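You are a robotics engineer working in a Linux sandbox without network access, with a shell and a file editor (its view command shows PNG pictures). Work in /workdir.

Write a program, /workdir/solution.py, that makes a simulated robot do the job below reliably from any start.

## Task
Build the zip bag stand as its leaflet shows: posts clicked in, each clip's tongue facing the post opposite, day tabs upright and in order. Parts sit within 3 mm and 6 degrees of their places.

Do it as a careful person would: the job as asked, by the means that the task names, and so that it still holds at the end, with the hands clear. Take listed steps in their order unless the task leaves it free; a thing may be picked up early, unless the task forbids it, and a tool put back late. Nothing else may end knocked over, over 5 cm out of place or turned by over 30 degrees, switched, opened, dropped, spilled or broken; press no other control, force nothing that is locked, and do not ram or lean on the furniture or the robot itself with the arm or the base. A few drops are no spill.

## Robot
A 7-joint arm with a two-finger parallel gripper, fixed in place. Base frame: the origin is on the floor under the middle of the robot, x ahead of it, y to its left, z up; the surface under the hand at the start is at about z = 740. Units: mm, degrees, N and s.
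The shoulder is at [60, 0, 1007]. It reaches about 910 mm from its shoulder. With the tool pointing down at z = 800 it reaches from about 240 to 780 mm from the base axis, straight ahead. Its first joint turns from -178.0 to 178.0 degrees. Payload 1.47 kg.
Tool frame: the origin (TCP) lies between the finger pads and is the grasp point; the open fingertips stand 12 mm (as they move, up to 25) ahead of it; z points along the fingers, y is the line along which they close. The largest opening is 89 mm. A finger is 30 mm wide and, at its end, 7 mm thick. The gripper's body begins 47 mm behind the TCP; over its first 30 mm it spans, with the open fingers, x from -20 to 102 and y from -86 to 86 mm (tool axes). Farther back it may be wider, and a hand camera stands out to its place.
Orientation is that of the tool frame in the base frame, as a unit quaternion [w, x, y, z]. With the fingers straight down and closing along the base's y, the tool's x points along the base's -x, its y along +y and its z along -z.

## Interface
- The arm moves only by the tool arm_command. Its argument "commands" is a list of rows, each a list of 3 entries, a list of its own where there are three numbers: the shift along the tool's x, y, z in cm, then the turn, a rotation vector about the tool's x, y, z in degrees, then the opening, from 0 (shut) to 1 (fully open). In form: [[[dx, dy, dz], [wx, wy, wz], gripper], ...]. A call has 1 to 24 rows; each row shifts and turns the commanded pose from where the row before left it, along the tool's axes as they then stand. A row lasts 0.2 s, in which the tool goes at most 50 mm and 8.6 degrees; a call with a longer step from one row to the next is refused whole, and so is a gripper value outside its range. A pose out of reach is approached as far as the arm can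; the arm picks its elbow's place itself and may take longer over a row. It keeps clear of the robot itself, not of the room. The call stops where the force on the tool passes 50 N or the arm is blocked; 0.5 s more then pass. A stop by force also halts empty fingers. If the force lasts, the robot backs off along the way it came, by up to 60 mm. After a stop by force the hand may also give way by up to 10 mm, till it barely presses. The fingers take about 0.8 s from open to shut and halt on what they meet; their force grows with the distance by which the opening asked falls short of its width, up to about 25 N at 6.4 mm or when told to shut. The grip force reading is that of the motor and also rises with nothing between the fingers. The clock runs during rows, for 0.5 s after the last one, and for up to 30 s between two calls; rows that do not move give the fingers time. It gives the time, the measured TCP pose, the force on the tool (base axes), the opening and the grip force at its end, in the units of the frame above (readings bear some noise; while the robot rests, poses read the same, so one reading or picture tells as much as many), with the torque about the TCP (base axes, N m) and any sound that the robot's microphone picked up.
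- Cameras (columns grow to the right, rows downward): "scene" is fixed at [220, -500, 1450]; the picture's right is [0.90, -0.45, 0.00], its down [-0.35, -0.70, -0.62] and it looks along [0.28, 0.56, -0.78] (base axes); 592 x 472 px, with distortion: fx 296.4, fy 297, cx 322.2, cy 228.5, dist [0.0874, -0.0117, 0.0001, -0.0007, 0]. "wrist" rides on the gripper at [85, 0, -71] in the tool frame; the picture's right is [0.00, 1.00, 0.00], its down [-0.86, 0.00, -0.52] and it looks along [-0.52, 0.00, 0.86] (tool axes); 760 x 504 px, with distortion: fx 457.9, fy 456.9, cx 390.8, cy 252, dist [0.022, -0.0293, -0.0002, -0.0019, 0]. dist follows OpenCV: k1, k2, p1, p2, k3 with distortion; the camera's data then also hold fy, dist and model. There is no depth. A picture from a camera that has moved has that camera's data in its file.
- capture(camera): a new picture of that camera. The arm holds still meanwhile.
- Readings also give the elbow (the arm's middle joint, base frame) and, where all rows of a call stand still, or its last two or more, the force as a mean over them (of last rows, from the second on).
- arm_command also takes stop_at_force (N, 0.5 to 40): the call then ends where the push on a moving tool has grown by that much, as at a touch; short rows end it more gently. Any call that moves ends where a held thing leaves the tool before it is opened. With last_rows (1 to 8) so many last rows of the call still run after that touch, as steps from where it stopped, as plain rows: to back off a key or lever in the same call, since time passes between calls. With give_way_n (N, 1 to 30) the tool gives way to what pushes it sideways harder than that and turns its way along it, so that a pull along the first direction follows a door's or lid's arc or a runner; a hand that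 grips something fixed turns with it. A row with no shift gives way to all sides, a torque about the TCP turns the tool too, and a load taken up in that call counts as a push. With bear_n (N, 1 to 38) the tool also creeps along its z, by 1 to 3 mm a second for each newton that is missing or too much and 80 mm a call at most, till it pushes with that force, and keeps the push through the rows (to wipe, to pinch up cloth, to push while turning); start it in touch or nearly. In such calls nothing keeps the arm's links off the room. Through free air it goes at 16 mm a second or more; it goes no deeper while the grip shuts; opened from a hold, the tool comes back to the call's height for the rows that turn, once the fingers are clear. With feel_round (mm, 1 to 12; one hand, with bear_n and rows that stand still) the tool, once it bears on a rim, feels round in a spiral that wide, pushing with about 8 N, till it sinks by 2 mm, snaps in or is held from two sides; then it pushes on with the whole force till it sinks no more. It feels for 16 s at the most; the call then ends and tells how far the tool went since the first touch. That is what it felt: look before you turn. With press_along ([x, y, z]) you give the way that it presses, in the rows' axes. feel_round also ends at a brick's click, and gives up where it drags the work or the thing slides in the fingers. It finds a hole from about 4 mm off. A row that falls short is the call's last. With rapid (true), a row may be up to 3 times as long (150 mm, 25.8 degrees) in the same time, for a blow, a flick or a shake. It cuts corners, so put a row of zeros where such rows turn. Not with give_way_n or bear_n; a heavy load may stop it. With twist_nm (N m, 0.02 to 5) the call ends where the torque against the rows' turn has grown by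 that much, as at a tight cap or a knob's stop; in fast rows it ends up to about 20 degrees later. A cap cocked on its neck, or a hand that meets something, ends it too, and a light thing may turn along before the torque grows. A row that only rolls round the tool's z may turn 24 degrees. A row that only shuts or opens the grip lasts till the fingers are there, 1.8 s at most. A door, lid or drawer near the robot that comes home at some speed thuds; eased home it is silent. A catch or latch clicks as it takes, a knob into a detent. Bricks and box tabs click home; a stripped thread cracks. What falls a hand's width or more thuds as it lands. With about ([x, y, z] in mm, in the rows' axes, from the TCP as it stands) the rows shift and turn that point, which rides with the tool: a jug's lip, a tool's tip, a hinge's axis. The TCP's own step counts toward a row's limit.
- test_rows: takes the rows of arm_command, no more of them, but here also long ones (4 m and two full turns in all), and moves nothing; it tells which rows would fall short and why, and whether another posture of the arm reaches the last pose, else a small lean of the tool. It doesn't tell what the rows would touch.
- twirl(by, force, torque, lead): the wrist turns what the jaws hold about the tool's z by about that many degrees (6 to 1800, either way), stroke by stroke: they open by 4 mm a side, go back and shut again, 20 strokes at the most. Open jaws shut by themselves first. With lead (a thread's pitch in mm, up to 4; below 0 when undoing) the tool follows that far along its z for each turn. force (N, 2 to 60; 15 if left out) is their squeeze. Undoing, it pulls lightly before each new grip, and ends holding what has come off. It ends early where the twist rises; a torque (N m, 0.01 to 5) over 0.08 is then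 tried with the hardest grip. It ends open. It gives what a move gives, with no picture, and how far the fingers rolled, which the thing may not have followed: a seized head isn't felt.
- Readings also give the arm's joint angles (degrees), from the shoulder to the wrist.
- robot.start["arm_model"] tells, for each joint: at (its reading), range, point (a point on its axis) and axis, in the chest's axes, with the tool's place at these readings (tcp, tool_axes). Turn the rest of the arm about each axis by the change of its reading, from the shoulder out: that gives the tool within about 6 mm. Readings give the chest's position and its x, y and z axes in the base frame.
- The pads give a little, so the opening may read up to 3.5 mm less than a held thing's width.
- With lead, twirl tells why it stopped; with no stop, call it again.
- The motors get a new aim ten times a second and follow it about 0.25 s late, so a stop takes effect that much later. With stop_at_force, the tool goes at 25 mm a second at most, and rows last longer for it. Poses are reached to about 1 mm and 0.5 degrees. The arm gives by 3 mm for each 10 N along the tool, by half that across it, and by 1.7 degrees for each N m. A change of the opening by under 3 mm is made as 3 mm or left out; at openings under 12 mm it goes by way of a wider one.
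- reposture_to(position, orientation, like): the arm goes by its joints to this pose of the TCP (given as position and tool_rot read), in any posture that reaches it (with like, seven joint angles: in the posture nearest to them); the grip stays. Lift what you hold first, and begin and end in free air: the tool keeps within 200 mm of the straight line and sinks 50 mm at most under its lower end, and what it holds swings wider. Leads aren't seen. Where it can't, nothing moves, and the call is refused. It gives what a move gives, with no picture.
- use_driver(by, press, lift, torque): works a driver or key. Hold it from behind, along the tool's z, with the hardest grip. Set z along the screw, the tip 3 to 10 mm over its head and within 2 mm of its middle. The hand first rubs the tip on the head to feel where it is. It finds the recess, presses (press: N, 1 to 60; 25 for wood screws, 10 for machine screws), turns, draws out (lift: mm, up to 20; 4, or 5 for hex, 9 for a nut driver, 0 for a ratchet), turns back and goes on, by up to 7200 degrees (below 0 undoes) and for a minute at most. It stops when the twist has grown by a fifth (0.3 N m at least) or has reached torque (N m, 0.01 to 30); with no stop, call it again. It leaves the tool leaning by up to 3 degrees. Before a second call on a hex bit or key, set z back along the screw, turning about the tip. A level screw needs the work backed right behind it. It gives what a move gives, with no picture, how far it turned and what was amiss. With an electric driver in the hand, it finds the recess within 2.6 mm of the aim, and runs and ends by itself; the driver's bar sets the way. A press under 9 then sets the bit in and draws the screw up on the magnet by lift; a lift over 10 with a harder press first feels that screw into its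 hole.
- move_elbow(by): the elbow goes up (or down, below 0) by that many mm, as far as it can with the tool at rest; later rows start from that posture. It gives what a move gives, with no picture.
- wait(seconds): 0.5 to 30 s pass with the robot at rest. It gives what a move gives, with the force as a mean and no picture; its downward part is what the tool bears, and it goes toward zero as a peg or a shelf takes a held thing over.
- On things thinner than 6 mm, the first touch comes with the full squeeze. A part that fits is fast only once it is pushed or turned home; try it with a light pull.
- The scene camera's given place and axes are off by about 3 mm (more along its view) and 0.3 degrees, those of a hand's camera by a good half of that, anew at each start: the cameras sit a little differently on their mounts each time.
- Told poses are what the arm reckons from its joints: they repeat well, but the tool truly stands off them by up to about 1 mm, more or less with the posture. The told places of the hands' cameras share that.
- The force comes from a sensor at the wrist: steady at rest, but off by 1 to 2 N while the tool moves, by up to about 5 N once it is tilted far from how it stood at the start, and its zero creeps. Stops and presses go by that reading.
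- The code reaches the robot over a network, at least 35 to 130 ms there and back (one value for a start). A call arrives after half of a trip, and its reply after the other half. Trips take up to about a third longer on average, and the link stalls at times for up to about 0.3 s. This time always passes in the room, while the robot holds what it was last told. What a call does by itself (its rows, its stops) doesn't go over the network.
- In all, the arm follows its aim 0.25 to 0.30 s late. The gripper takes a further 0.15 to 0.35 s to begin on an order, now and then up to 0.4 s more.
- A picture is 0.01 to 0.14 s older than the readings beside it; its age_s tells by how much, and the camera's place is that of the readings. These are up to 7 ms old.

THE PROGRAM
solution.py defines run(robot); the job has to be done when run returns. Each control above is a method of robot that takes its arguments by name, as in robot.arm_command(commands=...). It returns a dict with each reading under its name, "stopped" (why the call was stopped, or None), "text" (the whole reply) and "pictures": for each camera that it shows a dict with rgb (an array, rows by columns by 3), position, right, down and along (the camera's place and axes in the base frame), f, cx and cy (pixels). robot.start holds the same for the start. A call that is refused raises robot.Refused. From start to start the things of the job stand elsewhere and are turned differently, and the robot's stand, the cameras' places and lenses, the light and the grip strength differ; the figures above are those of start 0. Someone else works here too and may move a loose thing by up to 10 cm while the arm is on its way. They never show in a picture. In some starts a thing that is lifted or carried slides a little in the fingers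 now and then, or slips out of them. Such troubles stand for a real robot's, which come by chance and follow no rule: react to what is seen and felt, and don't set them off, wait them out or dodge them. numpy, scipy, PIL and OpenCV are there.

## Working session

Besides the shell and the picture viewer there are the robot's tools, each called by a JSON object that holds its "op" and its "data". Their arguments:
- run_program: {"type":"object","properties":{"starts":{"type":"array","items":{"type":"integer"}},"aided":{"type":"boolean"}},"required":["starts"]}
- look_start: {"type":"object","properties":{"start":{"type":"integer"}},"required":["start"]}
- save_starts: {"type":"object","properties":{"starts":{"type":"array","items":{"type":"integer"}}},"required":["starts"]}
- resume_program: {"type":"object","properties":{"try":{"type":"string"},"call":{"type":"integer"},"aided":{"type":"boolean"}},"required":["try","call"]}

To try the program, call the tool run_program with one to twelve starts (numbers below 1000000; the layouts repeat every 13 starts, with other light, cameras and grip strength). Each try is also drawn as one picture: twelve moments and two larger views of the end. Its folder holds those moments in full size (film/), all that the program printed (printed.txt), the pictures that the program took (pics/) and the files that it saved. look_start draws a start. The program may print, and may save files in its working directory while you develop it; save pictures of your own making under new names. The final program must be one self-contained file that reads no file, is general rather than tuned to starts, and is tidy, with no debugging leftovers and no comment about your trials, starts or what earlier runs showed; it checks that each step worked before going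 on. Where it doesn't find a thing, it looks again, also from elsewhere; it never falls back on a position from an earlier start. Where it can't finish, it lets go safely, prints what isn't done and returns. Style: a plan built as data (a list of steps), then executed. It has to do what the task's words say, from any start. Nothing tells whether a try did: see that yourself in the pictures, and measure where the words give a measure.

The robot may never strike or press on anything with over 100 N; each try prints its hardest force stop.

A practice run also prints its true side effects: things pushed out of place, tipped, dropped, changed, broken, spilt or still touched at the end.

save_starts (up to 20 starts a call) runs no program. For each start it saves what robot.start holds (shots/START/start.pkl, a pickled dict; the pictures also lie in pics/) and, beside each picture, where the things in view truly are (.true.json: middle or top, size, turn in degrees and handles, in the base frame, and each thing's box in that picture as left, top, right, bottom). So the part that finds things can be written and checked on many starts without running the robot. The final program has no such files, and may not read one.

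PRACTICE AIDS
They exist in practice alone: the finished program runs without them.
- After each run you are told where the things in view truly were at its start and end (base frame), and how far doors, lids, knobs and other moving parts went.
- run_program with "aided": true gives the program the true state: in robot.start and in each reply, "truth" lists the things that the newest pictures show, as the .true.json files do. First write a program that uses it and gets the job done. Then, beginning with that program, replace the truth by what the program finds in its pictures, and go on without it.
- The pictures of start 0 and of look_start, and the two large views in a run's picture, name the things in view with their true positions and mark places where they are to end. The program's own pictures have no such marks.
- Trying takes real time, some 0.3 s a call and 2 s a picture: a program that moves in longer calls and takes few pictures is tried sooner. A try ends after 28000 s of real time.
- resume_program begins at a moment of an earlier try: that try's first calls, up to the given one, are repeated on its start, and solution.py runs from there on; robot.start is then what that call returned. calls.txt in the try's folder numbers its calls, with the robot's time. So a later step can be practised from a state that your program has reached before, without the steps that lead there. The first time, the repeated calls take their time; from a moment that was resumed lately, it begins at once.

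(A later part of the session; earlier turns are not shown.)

{"op": "run_program", "data": {"starts": [0], "aided": true}}

```text
start 0: the program ran to its end; ended at 122 s after 89 calls; force stops 0; side effects: none; picture: runs/007_start0/film.png
truly, at the start (base frame, mm): grey rail middle [718.0, -132.0, 747.0], turned -91.0 degrees; grey rail middle [769.0, -171.0, 747.0], turned -89.0 degrees; green bag clip middle [567.0, -364.0, 753.0], turned -13.0 degrees; green bag clip middle [754.0, -400.0, 753.0], turned 47.0 degrees; green bag clip middle [596.0, -498.0, 753.0], turned -105.0 degrees; green bag clip middle [640.0, -375.0, 753.0], turned 146.0 degrees; green bag clip middle [512.0, -417.0, 753.0], turned -169.0 degrees; green bag clip middle [420.0, -298.0, 753.0], turned 96.0 degrees; yellow day tab middle [735.0, 95.0, 769.0], turned -90.0 degrees; red day tab middle [773.0, 95.0, 769.0], turned -90.0 degrees; blue day tab middle [697.0, 95.0, 769.0], turned -90.0 degrees; white post middle [699.0, 188.0, 749.0], turned -174.0 degrees; white post middle [471.0, 62.0, 749.0], turned -150.0 degrees; white post middle [545.0, 62.0, 813.0], turned 87.0 degrees; white post middle [387.0, 174.0, 749.0], turned 180.0 degrees; white post middle [438.0, -158.0, 749.0], turned 30.0 degrees
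truly, at the end (base frame, mm): grey rail middle [653.0, -150.0, 821.0], turned -90.0 degrees; grey rail middle [769.0, -171.0, 747.0], turned -89.0 degrees; green bag clip middle [567.0, -364.0, 753.0], turned -13.0 degrees; green bag clip middle [754.0, -400.0, 753.0], turned 47.0 degrees; green bag clip middle [596.0, -498.0, 753.0], turned -105.0 degrees; green bag clip middle [640.0, -375.0, 753.0], turned 146.0 degrees; green bag clip middle [512.0, -417.0, 753.0], turned -169.0 degrees; green bag clip middle [420.0, -298.0, 753.0], turned 96.0 degrees; yellow day tab middle [735.0, 95.0, 769.0], turned -90.0 degrees; red day tab middle [773.0, 95.0, 769.0], turned -90.0 degrees; blue day tab middle [697.0, 95.0, 769.0], turned -90.0 degrees; white post middle [699.0, 188.0, 749.0], turned -174.0 degrees; white post middle [484.0, 74.0, 749.0], turned -109.0 degrees; white post middle [652.0, -265.0, 823.0], turned 90.0 degrees; white post middle [654.0, -35.0, 823.0], turned 89.0 degrees; white post middle [653.0, -150.0, 823.0], turned 90.0 degrees
```

```bash
cd /workdir; sed -e 's/ q \[[^]]*\]//; s/like \[[^]]*\]//; s/angerr//; s/the force on the tool changed.*tool got//' runs/007_start0/log.txt | grep -v "^jump" | cut -c1-230
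```

```text
grip 0.45 39.9 0.0 [0.0, 0.0, 0.0] None
go [ 446.2 -172.2  786.7] -> [ 446.7 -172.   786.2]  0.26 None F [-0.5, -0.4, 1.0] w 39.9 t 6.7
go [ 446.2 -172.2  766.7] -> [ 446.1 -172.1  767. ]  0.19 None F [-1.9, -0.8, 3.2] w 39.7 t 8.1
grip 0 22.1 24.8 [0.2, -1.6, 4.7] None
go [ 446.2 -172.2  996.7] -> [ 446.  -171.6  996.8]  0.19 None F [-0.6, -1.0, 0.1] w 22.1 t 11.3
go [ 634.  -149.6  867.7] -> [ 634.6 -150.5  868.1]  0.31 None F [0.8, -0.6, 1.3] w 22.1 t 19.1
go [ 634.  -149.6  839.7] -> [ 633.8 -150.1  841. ]  0.33 None F [0.1, -0.5, 3.5] w 22.1 t 20.9
go [ 634.  -149.6  835.7] -> [ 633.6 -150.3  840.7]  0.55 None F [-2.8, 0.3, 10.3] w 22.1 t 21.7
go [ 634.  -149.6  832.7] -> [ 634.  -150.4  840.5]  0.65 None F [-4.0, 0.1, 14.8] w 22.1 t 22.6
go [ 634.  -149.6  829.7] -> [ 634.5 -150.   839.1]  1.16 None F [-4.0, 0.9, 17.3] w 22.1 t 23.4
   ['heard: snap'] ['heard']
go [ 634.  -149.6  826.7] -> [ 634.5 -150.1  839. ]  1.42 None F [-7.1, 2.0, 22.5] w 22.1 t 24.2
go [ 634.  -149.6  823.7] -> [ 634.5 -150.1  838.9]  1.57 None F [-8.3, 2.4, 25.4] w 22.1 t 25.0
go [ 634.  -149.6  820.7] -> [ 634.5 -150.1  838.8]  1.78 None F [-10.7, 3.2, 30.6] w 22.1 t 25.8
  truth [([699.0, 188.0, 749.0], -174.0, 93), ([471.0, 62.0, 749.0], -150.0, 92), ([545.0, 62.0, 813.0], 87.0, 0), ([387.0, 174.0, 749.0], 180.0, 92), ([655.0, -150.0, 823.0], 90.0, 1)]
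go [ 634.  -149.6  839.7] -> [ 634.7 -150.   839.2]  0.55 None F [2.5, -1.5, 1.1] w 22.1 t 26.7
grip 0.45 39.9 0.0 [0.7, -0.5, 1.3] None
go [ 584.  -149.8  888.3] -> [ 584.1 -149.3  887.4]  0.24 None F [0.8, -0.5, 1.2] w 39.9 t 29.1
go [ 584.1 -149.3  987.4] -> [ 583.7 -149.   987.2]  0.18 None F [0.7, -0.3, 1.2] w 39.9 t 30.5
  truth [([699.0, 188.0, 749.0], -174.0, 93), ([471.0, 62.0, 749.0], -150.0, 92), ([545.0, 62.0, 813.0], 87.0, 0), ([387.0, 174.0, 749.0], 180.0, 92), ([653.0, -150.0, 823.0], 90.0, 0)]
grip 0.45 39.9 0.0 [0.7, -0.4, 1.2] None
go [386.5 191.9 786.7] -> [386.4 192.4 786.6]  0.30 None F [0.1, 2.1, -1.1] w 39.9 t 35.6
go [386.5 191.9 766.7] -> [385.8 191.7 767.1]  0.17 None F [0.0, 1.5, 0.7] w 39.9 t 37.1
grip 0 22.1 25.2 [-1.5, 2.5, 4.0] None
go [386.5 191.9 996.7] -> [386.1 191.8 996.8]  0.11 None F [0.2, 1.9, -1.4] w 22.1 t 40.3
go [634.  -34.6 867.7] -> [634.7 -35.  867.2]  0.14 None F [0.4, -0.4, 0.7] w 22.1 t 45.9
go [634.  -34.6 839.7] -> [634.4 -35.3 844. ]  0.24 None F [-2.1, 0.2, 8.9] w 22.1 t 47.8
grip 0.45 39.9 0.1 [0.6, -0.4, 1.4] None
go [584.5 -35.6 893.5] -> [584.2 -35.4 893.4]  0.14 None F [0.5, -0.6, 1.4] w 39.9 t 50.9
go [584.2 -35.4 993.4] -> [584.5 -35.1 991.3]  0.38 None F [0.5, -0.1, 1.6] w 39.9 t 52.6
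grip 0 0.0 19.7 [0.7, -0.4, 1.2] None
go [652.4 -34.6 923. ] -> [653.  -34.6 923.4]  0.26 None F [0.2, 0.2, 0.3] w 0.0 t 57.7
go [652.4 -34.6 888. ] -> [654.5 -35.3 912.8]  0.98 stopped in row 1:  F [-4.5, 1.6, 4.3] w 0.0 t 59.9
   ['heard: snap', "stopped in row 1: "] ['heard']
go [652.4 -34.6 973. ] -> [653.4 -35.5 972.5]  0.26 None F [0.0, 0.1, 0.5] w 0.0 t 61.0
  truth [([699.0, 188.0, 749.0], -174.0, 93), ([471.0, 62.0, 749.0], -150.0, 92), ([545.0, 62.0, 813.0], 87.0, 0), ([653.0, -35.0, 823.0], 90.0, 0), ([653.0, -150.0, 823.0], 90.0, 0)]
grip 0.5 44.1 0.1 [0.0, 0.1, 0.0] None
go [544.6  62.3 913. ] -> [544.3  63.  913.4]  0.34 None F [0.2, 0.1, 0.1] w 44.1 t 69.7
go [544.6  62.3 883. ] -> [544.4  62.5 883. ]  0.34 None F [0.0, 0.3, 0.1] w 44.1 t 70.5
grip 0 22.1 24.8 [0.1, 0.3, 0.1] None
go [ 544.6   62.3 1053. ] -> [ 544.6   62.4 1052.5]  0.18 None F [-0.1, 0.2, -0.1] w 22.1 t 73.4
refused [ 652.4 -264.6 1063. ] [-15.  53. -40.  26.  33. 106. 148.] it found no way there; nothing moved
go [ 652.4 -264.6  921. ] -> [ 652.2 -263.4  921.8]  0.32 None F [0.2, -0.1, -0.1] w 22.1 t 76.8
go [ 652.4 -264.6  863. ] -> [ 654.1 -265.4  883.9]  0.94 None F [-1.9, -2.6, 27.0] w 22.1 t 79.8
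   ['heard: snap'] ['heard']
go [ 652.4 -264.6  893. ] -> [ 652.2 -263.   889.5]  0.49 None F [-0.2, 1.7, -9.3] w 22.1 t 80.8
grip 0.5 44.1 0.1 [0.0, 0.2, 0.0] None
go [ 652.4 -264.6  993. ] -> [ 652.4 -264.2  949.8]  0.36 None F [0.0, 0.1, 0.1] w 44.1 t 84.7
  truth [([699.0, 188.0, 749.0], -174.0, 93), ([471.0, 62.0, 749.0], -150.0, 92), ([652.0, -264.0, 823.0], 90.0, 0), ([653.0, -34.0, 823.0], 90.0, 0), ([652.0, -149.0, 823.0], 90.0, 0)]
grip 0.35 30.9 0.1 [-0.1, 0.2, -0.1] None
go [ 716.2 -189.3  797. ] -> [ 716.6 -189.2  797.5]  0.27 None F [0.2, 0.1, 0.2] w 30.9 t 89.8
go [ 716.2 -189.3  767. ] -> [ 716.8 -189.   767.3]  0.19 None F [0.0, 0.2, 0.2] w 30.9 t 91.7
grip 0 14.1 25.5 [-0.1, 0.3, 0.1] None
go [ 716.2 -189.3  967. ] -> [ 716.  -189.4  967.3]  0.07 None F [0.0, 0.0, -0.3] w 14.1 t 94.9
go [ 652.4 -207.1  991. ] -> [ 652.4 -205.8  989.6]  0.18 None F [0.1, 0.6, -0.7] w 14.1 t 96.0
go [ 652.4 -207.1  923. ] -> [ 652.5 -206.8  923.6]  0.27 None F [-0.3, 0.2, 0.0] w 14.1 t 97.0
go [ 652.4 -207.1  911. ] -> [ 652.3 -207.1  911. ]  0.14 None F [0.2, 0.0, -0.2] w 14.1 t 98.2
go [ 652.4 -207.1  901. ] -> [ 652.4 -207.   900.9]  0.18 None F [0.0, 0.0, -0.4] w 14.1 t 99.2
go [ 652.4 -207.1  881. ] -> [ 652.2 -207.2  880.3]  0.14 None F [0.2, 0.1, -0.3] w 14.1 t 100.6
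go [ 652.4 -207.1  861. ] -> [ 652.2 -206.9  861. ]  0.18 None F [0.0, 0.1, -0.4] w 14.1 t 102.0
go [ 652.4 -207.1  846. ] -> [ 652.7 -207.   845.5]  0.18 None F [0.0, 0.0, -0.4] w 14.1 t 103.2
go [ 652.4 -207.1  838. ] -> [ 652.7 -206.8  840.9]  0.18 None F [-0.7, 0.2, 3.8] w 14.1 t 104.2
go [ 652.4 -207.1  833. ] -> [ 653.1 -206.9  840.9]  0.23 None F [-5.8, 2.7, 12.8] w 14.1 t 105.0
  truth [([653.0, -150.0, 821.0], -90.0, 0), ([769.0, -171.0, 747.0], -89.0, 0)]
go [ 652.4 -207.1  841. ] -> [ 651.8 -207.1  840.7]  0.18 None F [-0.1, 0.6, 0.7] w 14.1 t 105.9
grip 0.35 31.3 0.1 [0.1, 0.0, 0.2] None
go [ 652.4 -207.1  991. ] -> [ 652.5 -206.7  990.2]  0.18 None F [0.5, -0.2, 0.0] w 31.3 t 108.5
  truth [([652.0, -150.0, 821.0], -90.0, 0), ([769.0, -171.0, 747.0], -89.0, 0)]
grip 0.8 71.2 0.0 [0.1, -0.1, 0.2] None
go [454.1  85.4 797.8] -> [454.8  85.8 798.4]  0.26 None F [0.6, 0.0, 0.6] w 71.2 t 115.3
go [454.1  85.4 767.8] -> [454.6  85.8 767.9]  0.17 None F [0.7, 0.0, 0.7] w 71.2 t 117.1
grip 0 22.1 24.0 [-0.2, -0.7, 5.3] None
go [454.1  85.4 827.8] -> [453.8  85.4 827.5]  0.32 None F [0.4, 0.1, 0.4] w 22.1 t 120.4
  truth [([699.0, 188.0, 749.0], -174.0, 93), ([481.0, 76.0, 807.0], -110.0, 93), ([652.0, -265.0, 823.0], 90.0, 0), ([654.0, -35.0, 823.0], 89.0, 0), ([653.0, -150.0, 823.0], 90.0, 0)]
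grip 1 88.4 0.0 [0.5, 0.2, 0.7] None
   ['mean force: [0.55, 0.07, 0.58]'] []
  truth [([699.0, 188.0, 749.0], -174.0, 93), ([484.0, 74.0, 749.0], -109.0, 92), ([652.0, -265.0, 823.0], 90.0, 0), ([654.0, -35.0, 823.0], 89.0, 0), ([653.0, -150.0, 823.0], 90.0, 0)]
```

```bash
cd /workdir && ls -la . dev runs tmp && cat dev/base.py dev/kin.py dev/vis.py
```

```text
.:
total 48
drwxr-xr-x  8 agent agent 4096 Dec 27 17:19 .
drwxr-xr-x 22 root  root  4096 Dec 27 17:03 ..
drwxr-xr-x  2 agent agent 4096 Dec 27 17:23 dev
drwxr-xr-x  2 agent agent 4096 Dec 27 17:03 pics
drwxr-xr-x 19 agent agent 4096 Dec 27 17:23 runs
drwxr-xr-x 15 agent agent 4096 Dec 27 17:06 shots
-rw-r--r--  1 agent agent 9101 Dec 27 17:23 solution.py
drwxr-xr-x  3 agent agent 4096 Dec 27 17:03 start0
drwxr-xr-x  2 agent agent 4096 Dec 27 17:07 tmp

dev:
total 64
drwxr-xr-x 2 agent agent 4096 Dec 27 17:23 .
drwxr-xr-x 8 agent agent 4096 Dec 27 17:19 ..
-rw-r--r-- 1 agent agent 2177 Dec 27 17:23 base.py
-rw-r--r-- 1 agent agent  880 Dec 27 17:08 e1.py
-rw-r--r-- 1 agent agent 1280 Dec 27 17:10 e2.py
-rw-r--r-- 1 agent agent  871 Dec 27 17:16 e3.py
-rw-r--r-- 1 agent agent 3038 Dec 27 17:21 e4.py
-rw-r--r-- 1 agent agent 3342 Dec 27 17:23 e5.py
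-rw-r--r-- 1 agent agent 3518 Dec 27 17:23 kin.py
-rw-r--r-- 1 agent agent 3533 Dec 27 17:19 measure.py
-rw-r--r-- 1 agent agent 1997 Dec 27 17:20 measure2.py
-rw-r--r-- 1 agent agent 4091 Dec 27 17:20 measure3.py
-rw-r--r-- 1 agent agent 1882 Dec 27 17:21 measure4.py
-rw-r--r-- 1 agent agent 1734 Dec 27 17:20 mounts.json
-rw-r--r-- 1 agent agent 1705 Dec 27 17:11 util.py
-rw-r--r-- 1 agent agent 3800 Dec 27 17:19 vis.py

runs:
total 76
drwxr-xr-x 19 agent agent 4096 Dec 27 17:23 .
drwxr-xr-x  8 agent agent 4096 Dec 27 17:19 ..
drwxr-xr-x  4 agent agent 4096 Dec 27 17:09 002_start0
drwxr-xr-x  4 agent agent 4096 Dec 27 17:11 003_start0
drwxr-xr-x  4 agent agent 4096 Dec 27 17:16 004_start0
drwxr-xr-x  4 agent agent 4096 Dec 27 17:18 005_start1
drwxr-xr-x  4 agent agent 4096 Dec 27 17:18 005_start10
drwxr-xr-x  4 agent agent 4096 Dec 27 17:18 005_start11
drwxr-xr-x  4 agent agent 4096 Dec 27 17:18 005_start12
drwxr-xr-x  4 agent agent 4096 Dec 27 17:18 005_start2
drwxr-xr-x  4 agent agent 4096 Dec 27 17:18 005_start3
drwxr-xr-x  4 agent agent 4096 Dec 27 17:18 005_start4
drwxr-xr-x  4 agent agent 4096 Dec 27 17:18 005_start5
drwxr-xr-x  4 agent agent 4096 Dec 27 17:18 005_start6
drwxr-xr-x  4 agent agent 4096 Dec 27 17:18 005_start7
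drwxr-xr-x  4 agent agent 4096 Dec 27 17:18 005_start8
drwxr-xr-x  4 agent agent 4096 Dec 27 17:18 005_start9
drwxr-xr-x  4 agent agent 4096 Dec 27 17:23 006_start0
drwxr-xr-x  4 agent agent 4096 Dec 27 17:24 007_start0

tmp:
total 6416
drwxr-xr-x 2 agent agent    4096 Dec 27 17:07 .
drwxr-xr-x 8 agent agent    4096 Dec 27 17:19 ..
-rw-r--r-- 1 agent agent 1149109 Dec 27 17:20 a.png
-rw-r--r-- 1 agent agent 3106709 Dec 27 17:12 b.png
-rw-r--r-- 1 agent agent 2297556 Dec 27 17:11 c.png
-rw-r--r-- 1 agent agent     240 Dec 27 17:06 crop.py
import numpy as np, cv2, pickle, os, time
from scipy.spatial.transform import Rotation as Rot
def quat2R(q):
    return Rot.from_quat([q[1],q[2],q[3],q[0]]).as_matrix()
def R2quat(R):
    x,y,z,w=Rot.from_matrix(R).as_quat(); return [w,x,y,z]
def rot(axis,deg):
    a=np.array(axis,float); return Rot.from_rotvec(a/np.linalg.norm(a)*np.radians(deg)).as_matrix()
DOWN=np.array([[-1,0,0],[0,1,0],[0,0,-1.]])
def down(yaw=0,pitch=0):
    return rot([0,0,1],yaw)@rot([0,1,0],-pitch)@DOWN
CAM=np.array([85,0,-71.])
class Arm:
    def __init__(s,robot):
        s.r=robot; s.last=robot.start; s.g=1.0; s.n=0; s.cp=s.p; s.cR=s.R
    @property
    def p(s): return np.array(s.last['position'],float)
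    @property
    def R(s): return quat2R(s.last['tool_rot'])
    def rows(s,p0,R0,p,R,g,step=45,turn=8):
        rv=Rot.from_matrix(R0.T@R).as_rotvec()
        n=max(1,int(np.ceil(max(np.linalg.norm(p-p0)/step,np.degrees(np.linalg.norm(rv))/turn))))
        out=[];Rc=R0
        for i in range(n):
            out.append([(Rc.T@(p-p0)/n/10).tolist(),(np.degrees(rv)/n).tolist(),g])
            Rc=Rc@Rot.from_rotvec(rv/n).as_matrix()
        return out
    def go(s,p,R=None,g=None,step=45,turn=8,**kw):
        p=np.array(p,float); R=s.cR if R is None else R
        if g is not None: s.g=g
        rows=s.rows(s.cp,s.cR,p,R,s.g,step,turn)
        for i in range(0,len(rows),24):
            s.last=s.r.arm_command(commands=rows[i:i+24],**kw)
            if s.last['stopped']: break
        s.cp,s.cR=(s.p,s.R) if s.last['stopped'] else (p,R)
        print('go',p.round(1),'->',s.p,'angerr %.2f'%np.degrees(Rot.from_matrix(s.R.T@R).magnitude()),s.last['stopped'],'F',s.last['wrist_force'],'w',s.last['width'],'q',s.last['joint angles'],'t',s.last['time_s'])
        return s.last
    def grip(s,g):
        s.g=g; s.last=s.r.arm_command(commands=[[[0,0,0],[0,0,0],g]])
        print('grip',g,s.last['width'],s.last['gripper_force'],s.last['wrist_force'],s.last['stopped'])
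    def snap(s,name,cam='wrist'):
        o=s.r.capture(camera=cam)
        pickle.dump(o,open(name+'.pkl','wb'))
        return o
    def camat(s,c,R,**kw):
        return s.go(np.array(c,float)-R@CAM,R,**kw)
class Kinematics:
    def __init__(self, start):
        m = start["arm_model"]
        chest, axes = np.array(start["chest position"]), np.array(start["chest axes"]).T
        self.home = np.radians(m["at"])
        self.low, self.high = np.radians(m["range"]).T
        self.points = np.array(m["point"]) @ axes.T + chest
        self.axes = np.array(m["axis"]) @ axes.T
        self.axes /= np.linalg.norm(self.axes, axis=1, keepdims=True)
        self.tcp = np.array(start["position"], float)
        self.tool = quat2R(start["tool_rot"])
        self.cross = np.array([np.cross(np.eye(3), a) for a in self.axes])
    def forward(self, q):
        q = np.atleast_2d(q); n = len(q)
        R, t = np.tile(np.eye(3), (n, 1, 1)), np.zeros((n, 3))
        points, axes = np.empty((n, 7, 3)), np.empty((n, 7, 3))
        for j in range(7):
            points[:, j], axes[:, j] = R @ self.points[j] + t, R @ self.axes[j]
            a, K = (q[:, j] - self.home[j])[:, None, None], self.cross[j]
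            R = R @ (np.eye(3) + np.sin(a) * K + (1 - np.cos(a)) * (K @ K))
            t = points[:, j] - R @ self.points[j]
        return R @ self.tcp + t, R @ self.tool, points, axes
    def solve(self, p, R, q, steps=40, pull=0.0):
        q = np.array(q, float)
        for i in range(steps + 1):
            pc, Rc, points, axes = self.forward(q)
            err = np.hstack([(p - pc) / 300, Rot.from_matrix(R @ Rc.transpose(0, 2, 1)).as_rotvec()])
            size = np.linalg.norm(err, axis=1)
            if i == steps: break
            J = np.concatenate([np.cross(axes, pc[:, None] - points) / 300, axes], 2).transpose(0, 2, 1)
            inv = J.transpose(0, 2, 1) @ np.linalg.inv(J @ J.transpose(0, 2, 1) + 1e-3 * np.eye(6))
            dq = (inv @ (err * np.minimum(1, 0.5 / (size[:, None] + 1e-9)))[..., None])[..., 0]
            q = np.clip(q + dq, self.low, self.high)
        return q, size < 2e-3
    def postures(self, p, R):
        az = np.arctan2(p[1], p[0] - 60)
        seeds = [[az + s, -abs(s) * 0.4, -s * 0.75, 1.9, -s * 0.4, 1.3, j7] for s in (-1.6, -1.2, -0.8, -0.4, 0, 0.4, 0.8, 1.2, 1.6) for j7 in (-2.4, -0.8, 0.8, 2.4)]
        q, ok = self.solve(p, R, np.clip(seeds, self.low, self.high))
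        return q[ok]
    def best(self,p,R,qnow):
        q=self.postures(p,R)
        if not len(q): return None
        margin=np.degrees(np.minimum(q-self.low,self.high-q).min(1))
        elbow=self.forward(q)[2][:,3,2]
        cost=np.maximum(0,25-margin)*5-elbow*0.3+np.degrees(np.abs(q-qnow)).max(1)*0.1
        return q[np.argmin(cost)]
def jump(a,p,R):
    if not hasattr(a,'k'): a.k=Kinematics(a.r.start)
    p=np.array(p,float)
    q=a.k.best(p,R,np.radians(a.last['joint angles']))
    if q is None: print('no ik',p); return False
    t0=a.last['time_s']
    try: a.last=a.r.reposture_to(position=p.tolist(),orientation=R2quat(R),like=np.degrees(q).tolist())
    except a.r.Refused as e:
        print('refused',p,np.degrees(q).round(),e); return False
    a.cp,a.cR=p,R
    print('jump',p.round(1),'->',a.p,'angerr %.2f'%np.degrees(Rot.from_matrix(a.R.T@R).magnitude()),a.last['stopped'],'F',a.last['wrist_force'],'like',np.degrees(q).round(),'q',a.last['joint angles'],'dt %.1f'%(a.last['time_s']-t0))
    return True
CAMROT=np.array([[0,1,0],[-0.8566,0,-0.5161],[-0.5161,0,0.8566]])
def view(target,dist,yaw,tilt):
    "camera looks at target from dist, heading yaw, tilt from vertical"
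    R=down(yaw,tilt-31.07)
    c=np.array(target,float)-dist*(R@CAMROT[2])
    return c-R@CAM,R
import numpy as np, cv2
from scipy.spatial.transform import Rotation

def pose(position=(0, 0, 0), axes=np.eye(3)):
    T = np.eye(4)
    T[:3, :3], T[:3, 3] = axes, position
    return T

def turn(axis, degrees):
    axis = np.asarray(axis, float)
    return Rotation.from_rotvec(axis / np.linalg.norm(axis) * np.radians(degrees)).as_matrix()

def twist(v):
    return pose(v[:3], Rotation.from_rotvec(np.radians(v[3:])).as_matrix())

def apply(T, points):
    return points @ np.swapaxes(T[..., :3, :3], -1, -2) + T[..., None, :3, 3]

inv = np.linalg.inv

def box(x, y, z):
    span = lambda s: (-s / 2, s / 2) if np.isscalar(s) else s
    return np.array([span(x), span(y), span(z)], float).T

def hidden(eye, points, boxes, shrink=0.15):
    d = points - eye
    d = np.where(np.abs(d) < 1e-9, 1e-9, d)[:, None]
    a, b = (boxes[:, 0] + shrink - eye) / d, (boxes[:, 1] - shrink - eye) / d
    near, far = np.minimum(a, b).max(2), np.maximum(a, b).min(2)
    return ((near < far) & (near < 1) & (far > 0)).any(1)

def box_edges(boxes, spacing, counts=None):
    P, D, N = [], [], []
    for i, b in enumerate(boxes):
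        for k in range(3):
            u, v = (k + 1) % 3, (k + 2) % 3
            n = max(1, int(round((counts[i] if counts is not None else b[1]-b[0])[k] / spacing)))
            for su in (0, 1):
                for sv in (0, 1):
                    for s in (np.arange(n) + 0.5) / n:
                        p, nu, nv = np.zeros((3, 3))
                        p[k], p[u], p[v] = b[0, k] + s * (b[1, k] - b[0, k]), b[su, u], b[sv, v]
                        nu[u], nv[v] = 2 * su - 1, 2 * sv - 1
                        P.append(p); D.append(np.eye(3)[k]); N.append([nu, nv])
    return np.array(P), np.array(D), np.array(N)

class View:
    def __init__(self, picture):
        self.rgb = picture["rgb"]
        u, _, vt = np.linalg.svd(np.array([picture["right"], picture["down"], picture["along"]]).T)
        self.told = pose(picture["position"], u @ vt)
        self.pose = self.told
        self.f = np.array([picture["f"], picture.get("fy", picture["f"])])
        self.c = np.array([picture["cx"], picture["cy"]])
        self.dist = np.array(picture.get("dist", np.zeros(5)), float)
        self.feat = cv2.GaussianBlur(self.rgb.astype(np.float32), (0, 0), 0.7)
    def project(self, points, T=None):
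        p = apply(inv(self.pose if T is None else T), points)
        z = np.maximum(p[..., 2], 1e-3)
        x, y = p[..., 0] / z, p[..., 1] / z
        r2 = np.minimum(x * x + y * y, 2)
        k1, k2, p1, p2, k3 = self.dist
        g = 1 + r2 * (k1 + r2 * (k2 + r2 * k3))
        return np.stack([x * g + 2 * p1 * x * y + p2 * (r2 + 2 * x * x), y * g + p1 * (r2 + 2 * y * y) + 2 * p2 * x * y], -1) * self.f + self.c
    def inside(self, uv, m=3):
        h, w = self.rgb.shape[:2]
        return (uv[..., 0] > m) & (uv[..., 0] < w - 1 - m) & (uv[..., 1] > m) & (uv[..., 1] < h - 1 - m)
    def match(self, uv, normal, reach):
        s = np.arange(-reach - 1, reach + 1.01, 0.5)
        tangent = normal[:, ::-1] * [1, -1]
        prof = 0
        for t in (-1.5, 0, 1.5):
            at = (uv[:, None] + s[None, :, None] * normal[:, None] + t * tangent[:, None]).astype(np.float32)
            prof = prof + cv2.remap(self.feat, at, None, cv2.INTER_LINEAR, borderMode=cv2.BORDER_REPLICATE) / 3
        g = np.linalg.norm(prof[:, 2:] - prof[:, :-2], axis=2)
        s = s[1:-1]
        peak = (g[:, 1:-1] >= g[:, :-2]) & (g[:, 1:-1] > g[:, 2:])
        k = np.argmax(peak * np.minimum(g[:, 1:-1], 40) * np.exp(-0.5 * (s[1:-1] / reach) ** 2 * 2), 1) + 1
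        i = np.arange(len(uv))
        a, b, c = g[i, k - 1], g[i, k], g[i, k + 1]
        off = s[k] + 0.25 * np.clip((a - c) / np.minimum(a - 2 * b + c, -1e-6), -1, 1)
        return off, b * peak[i, k - 1]
```

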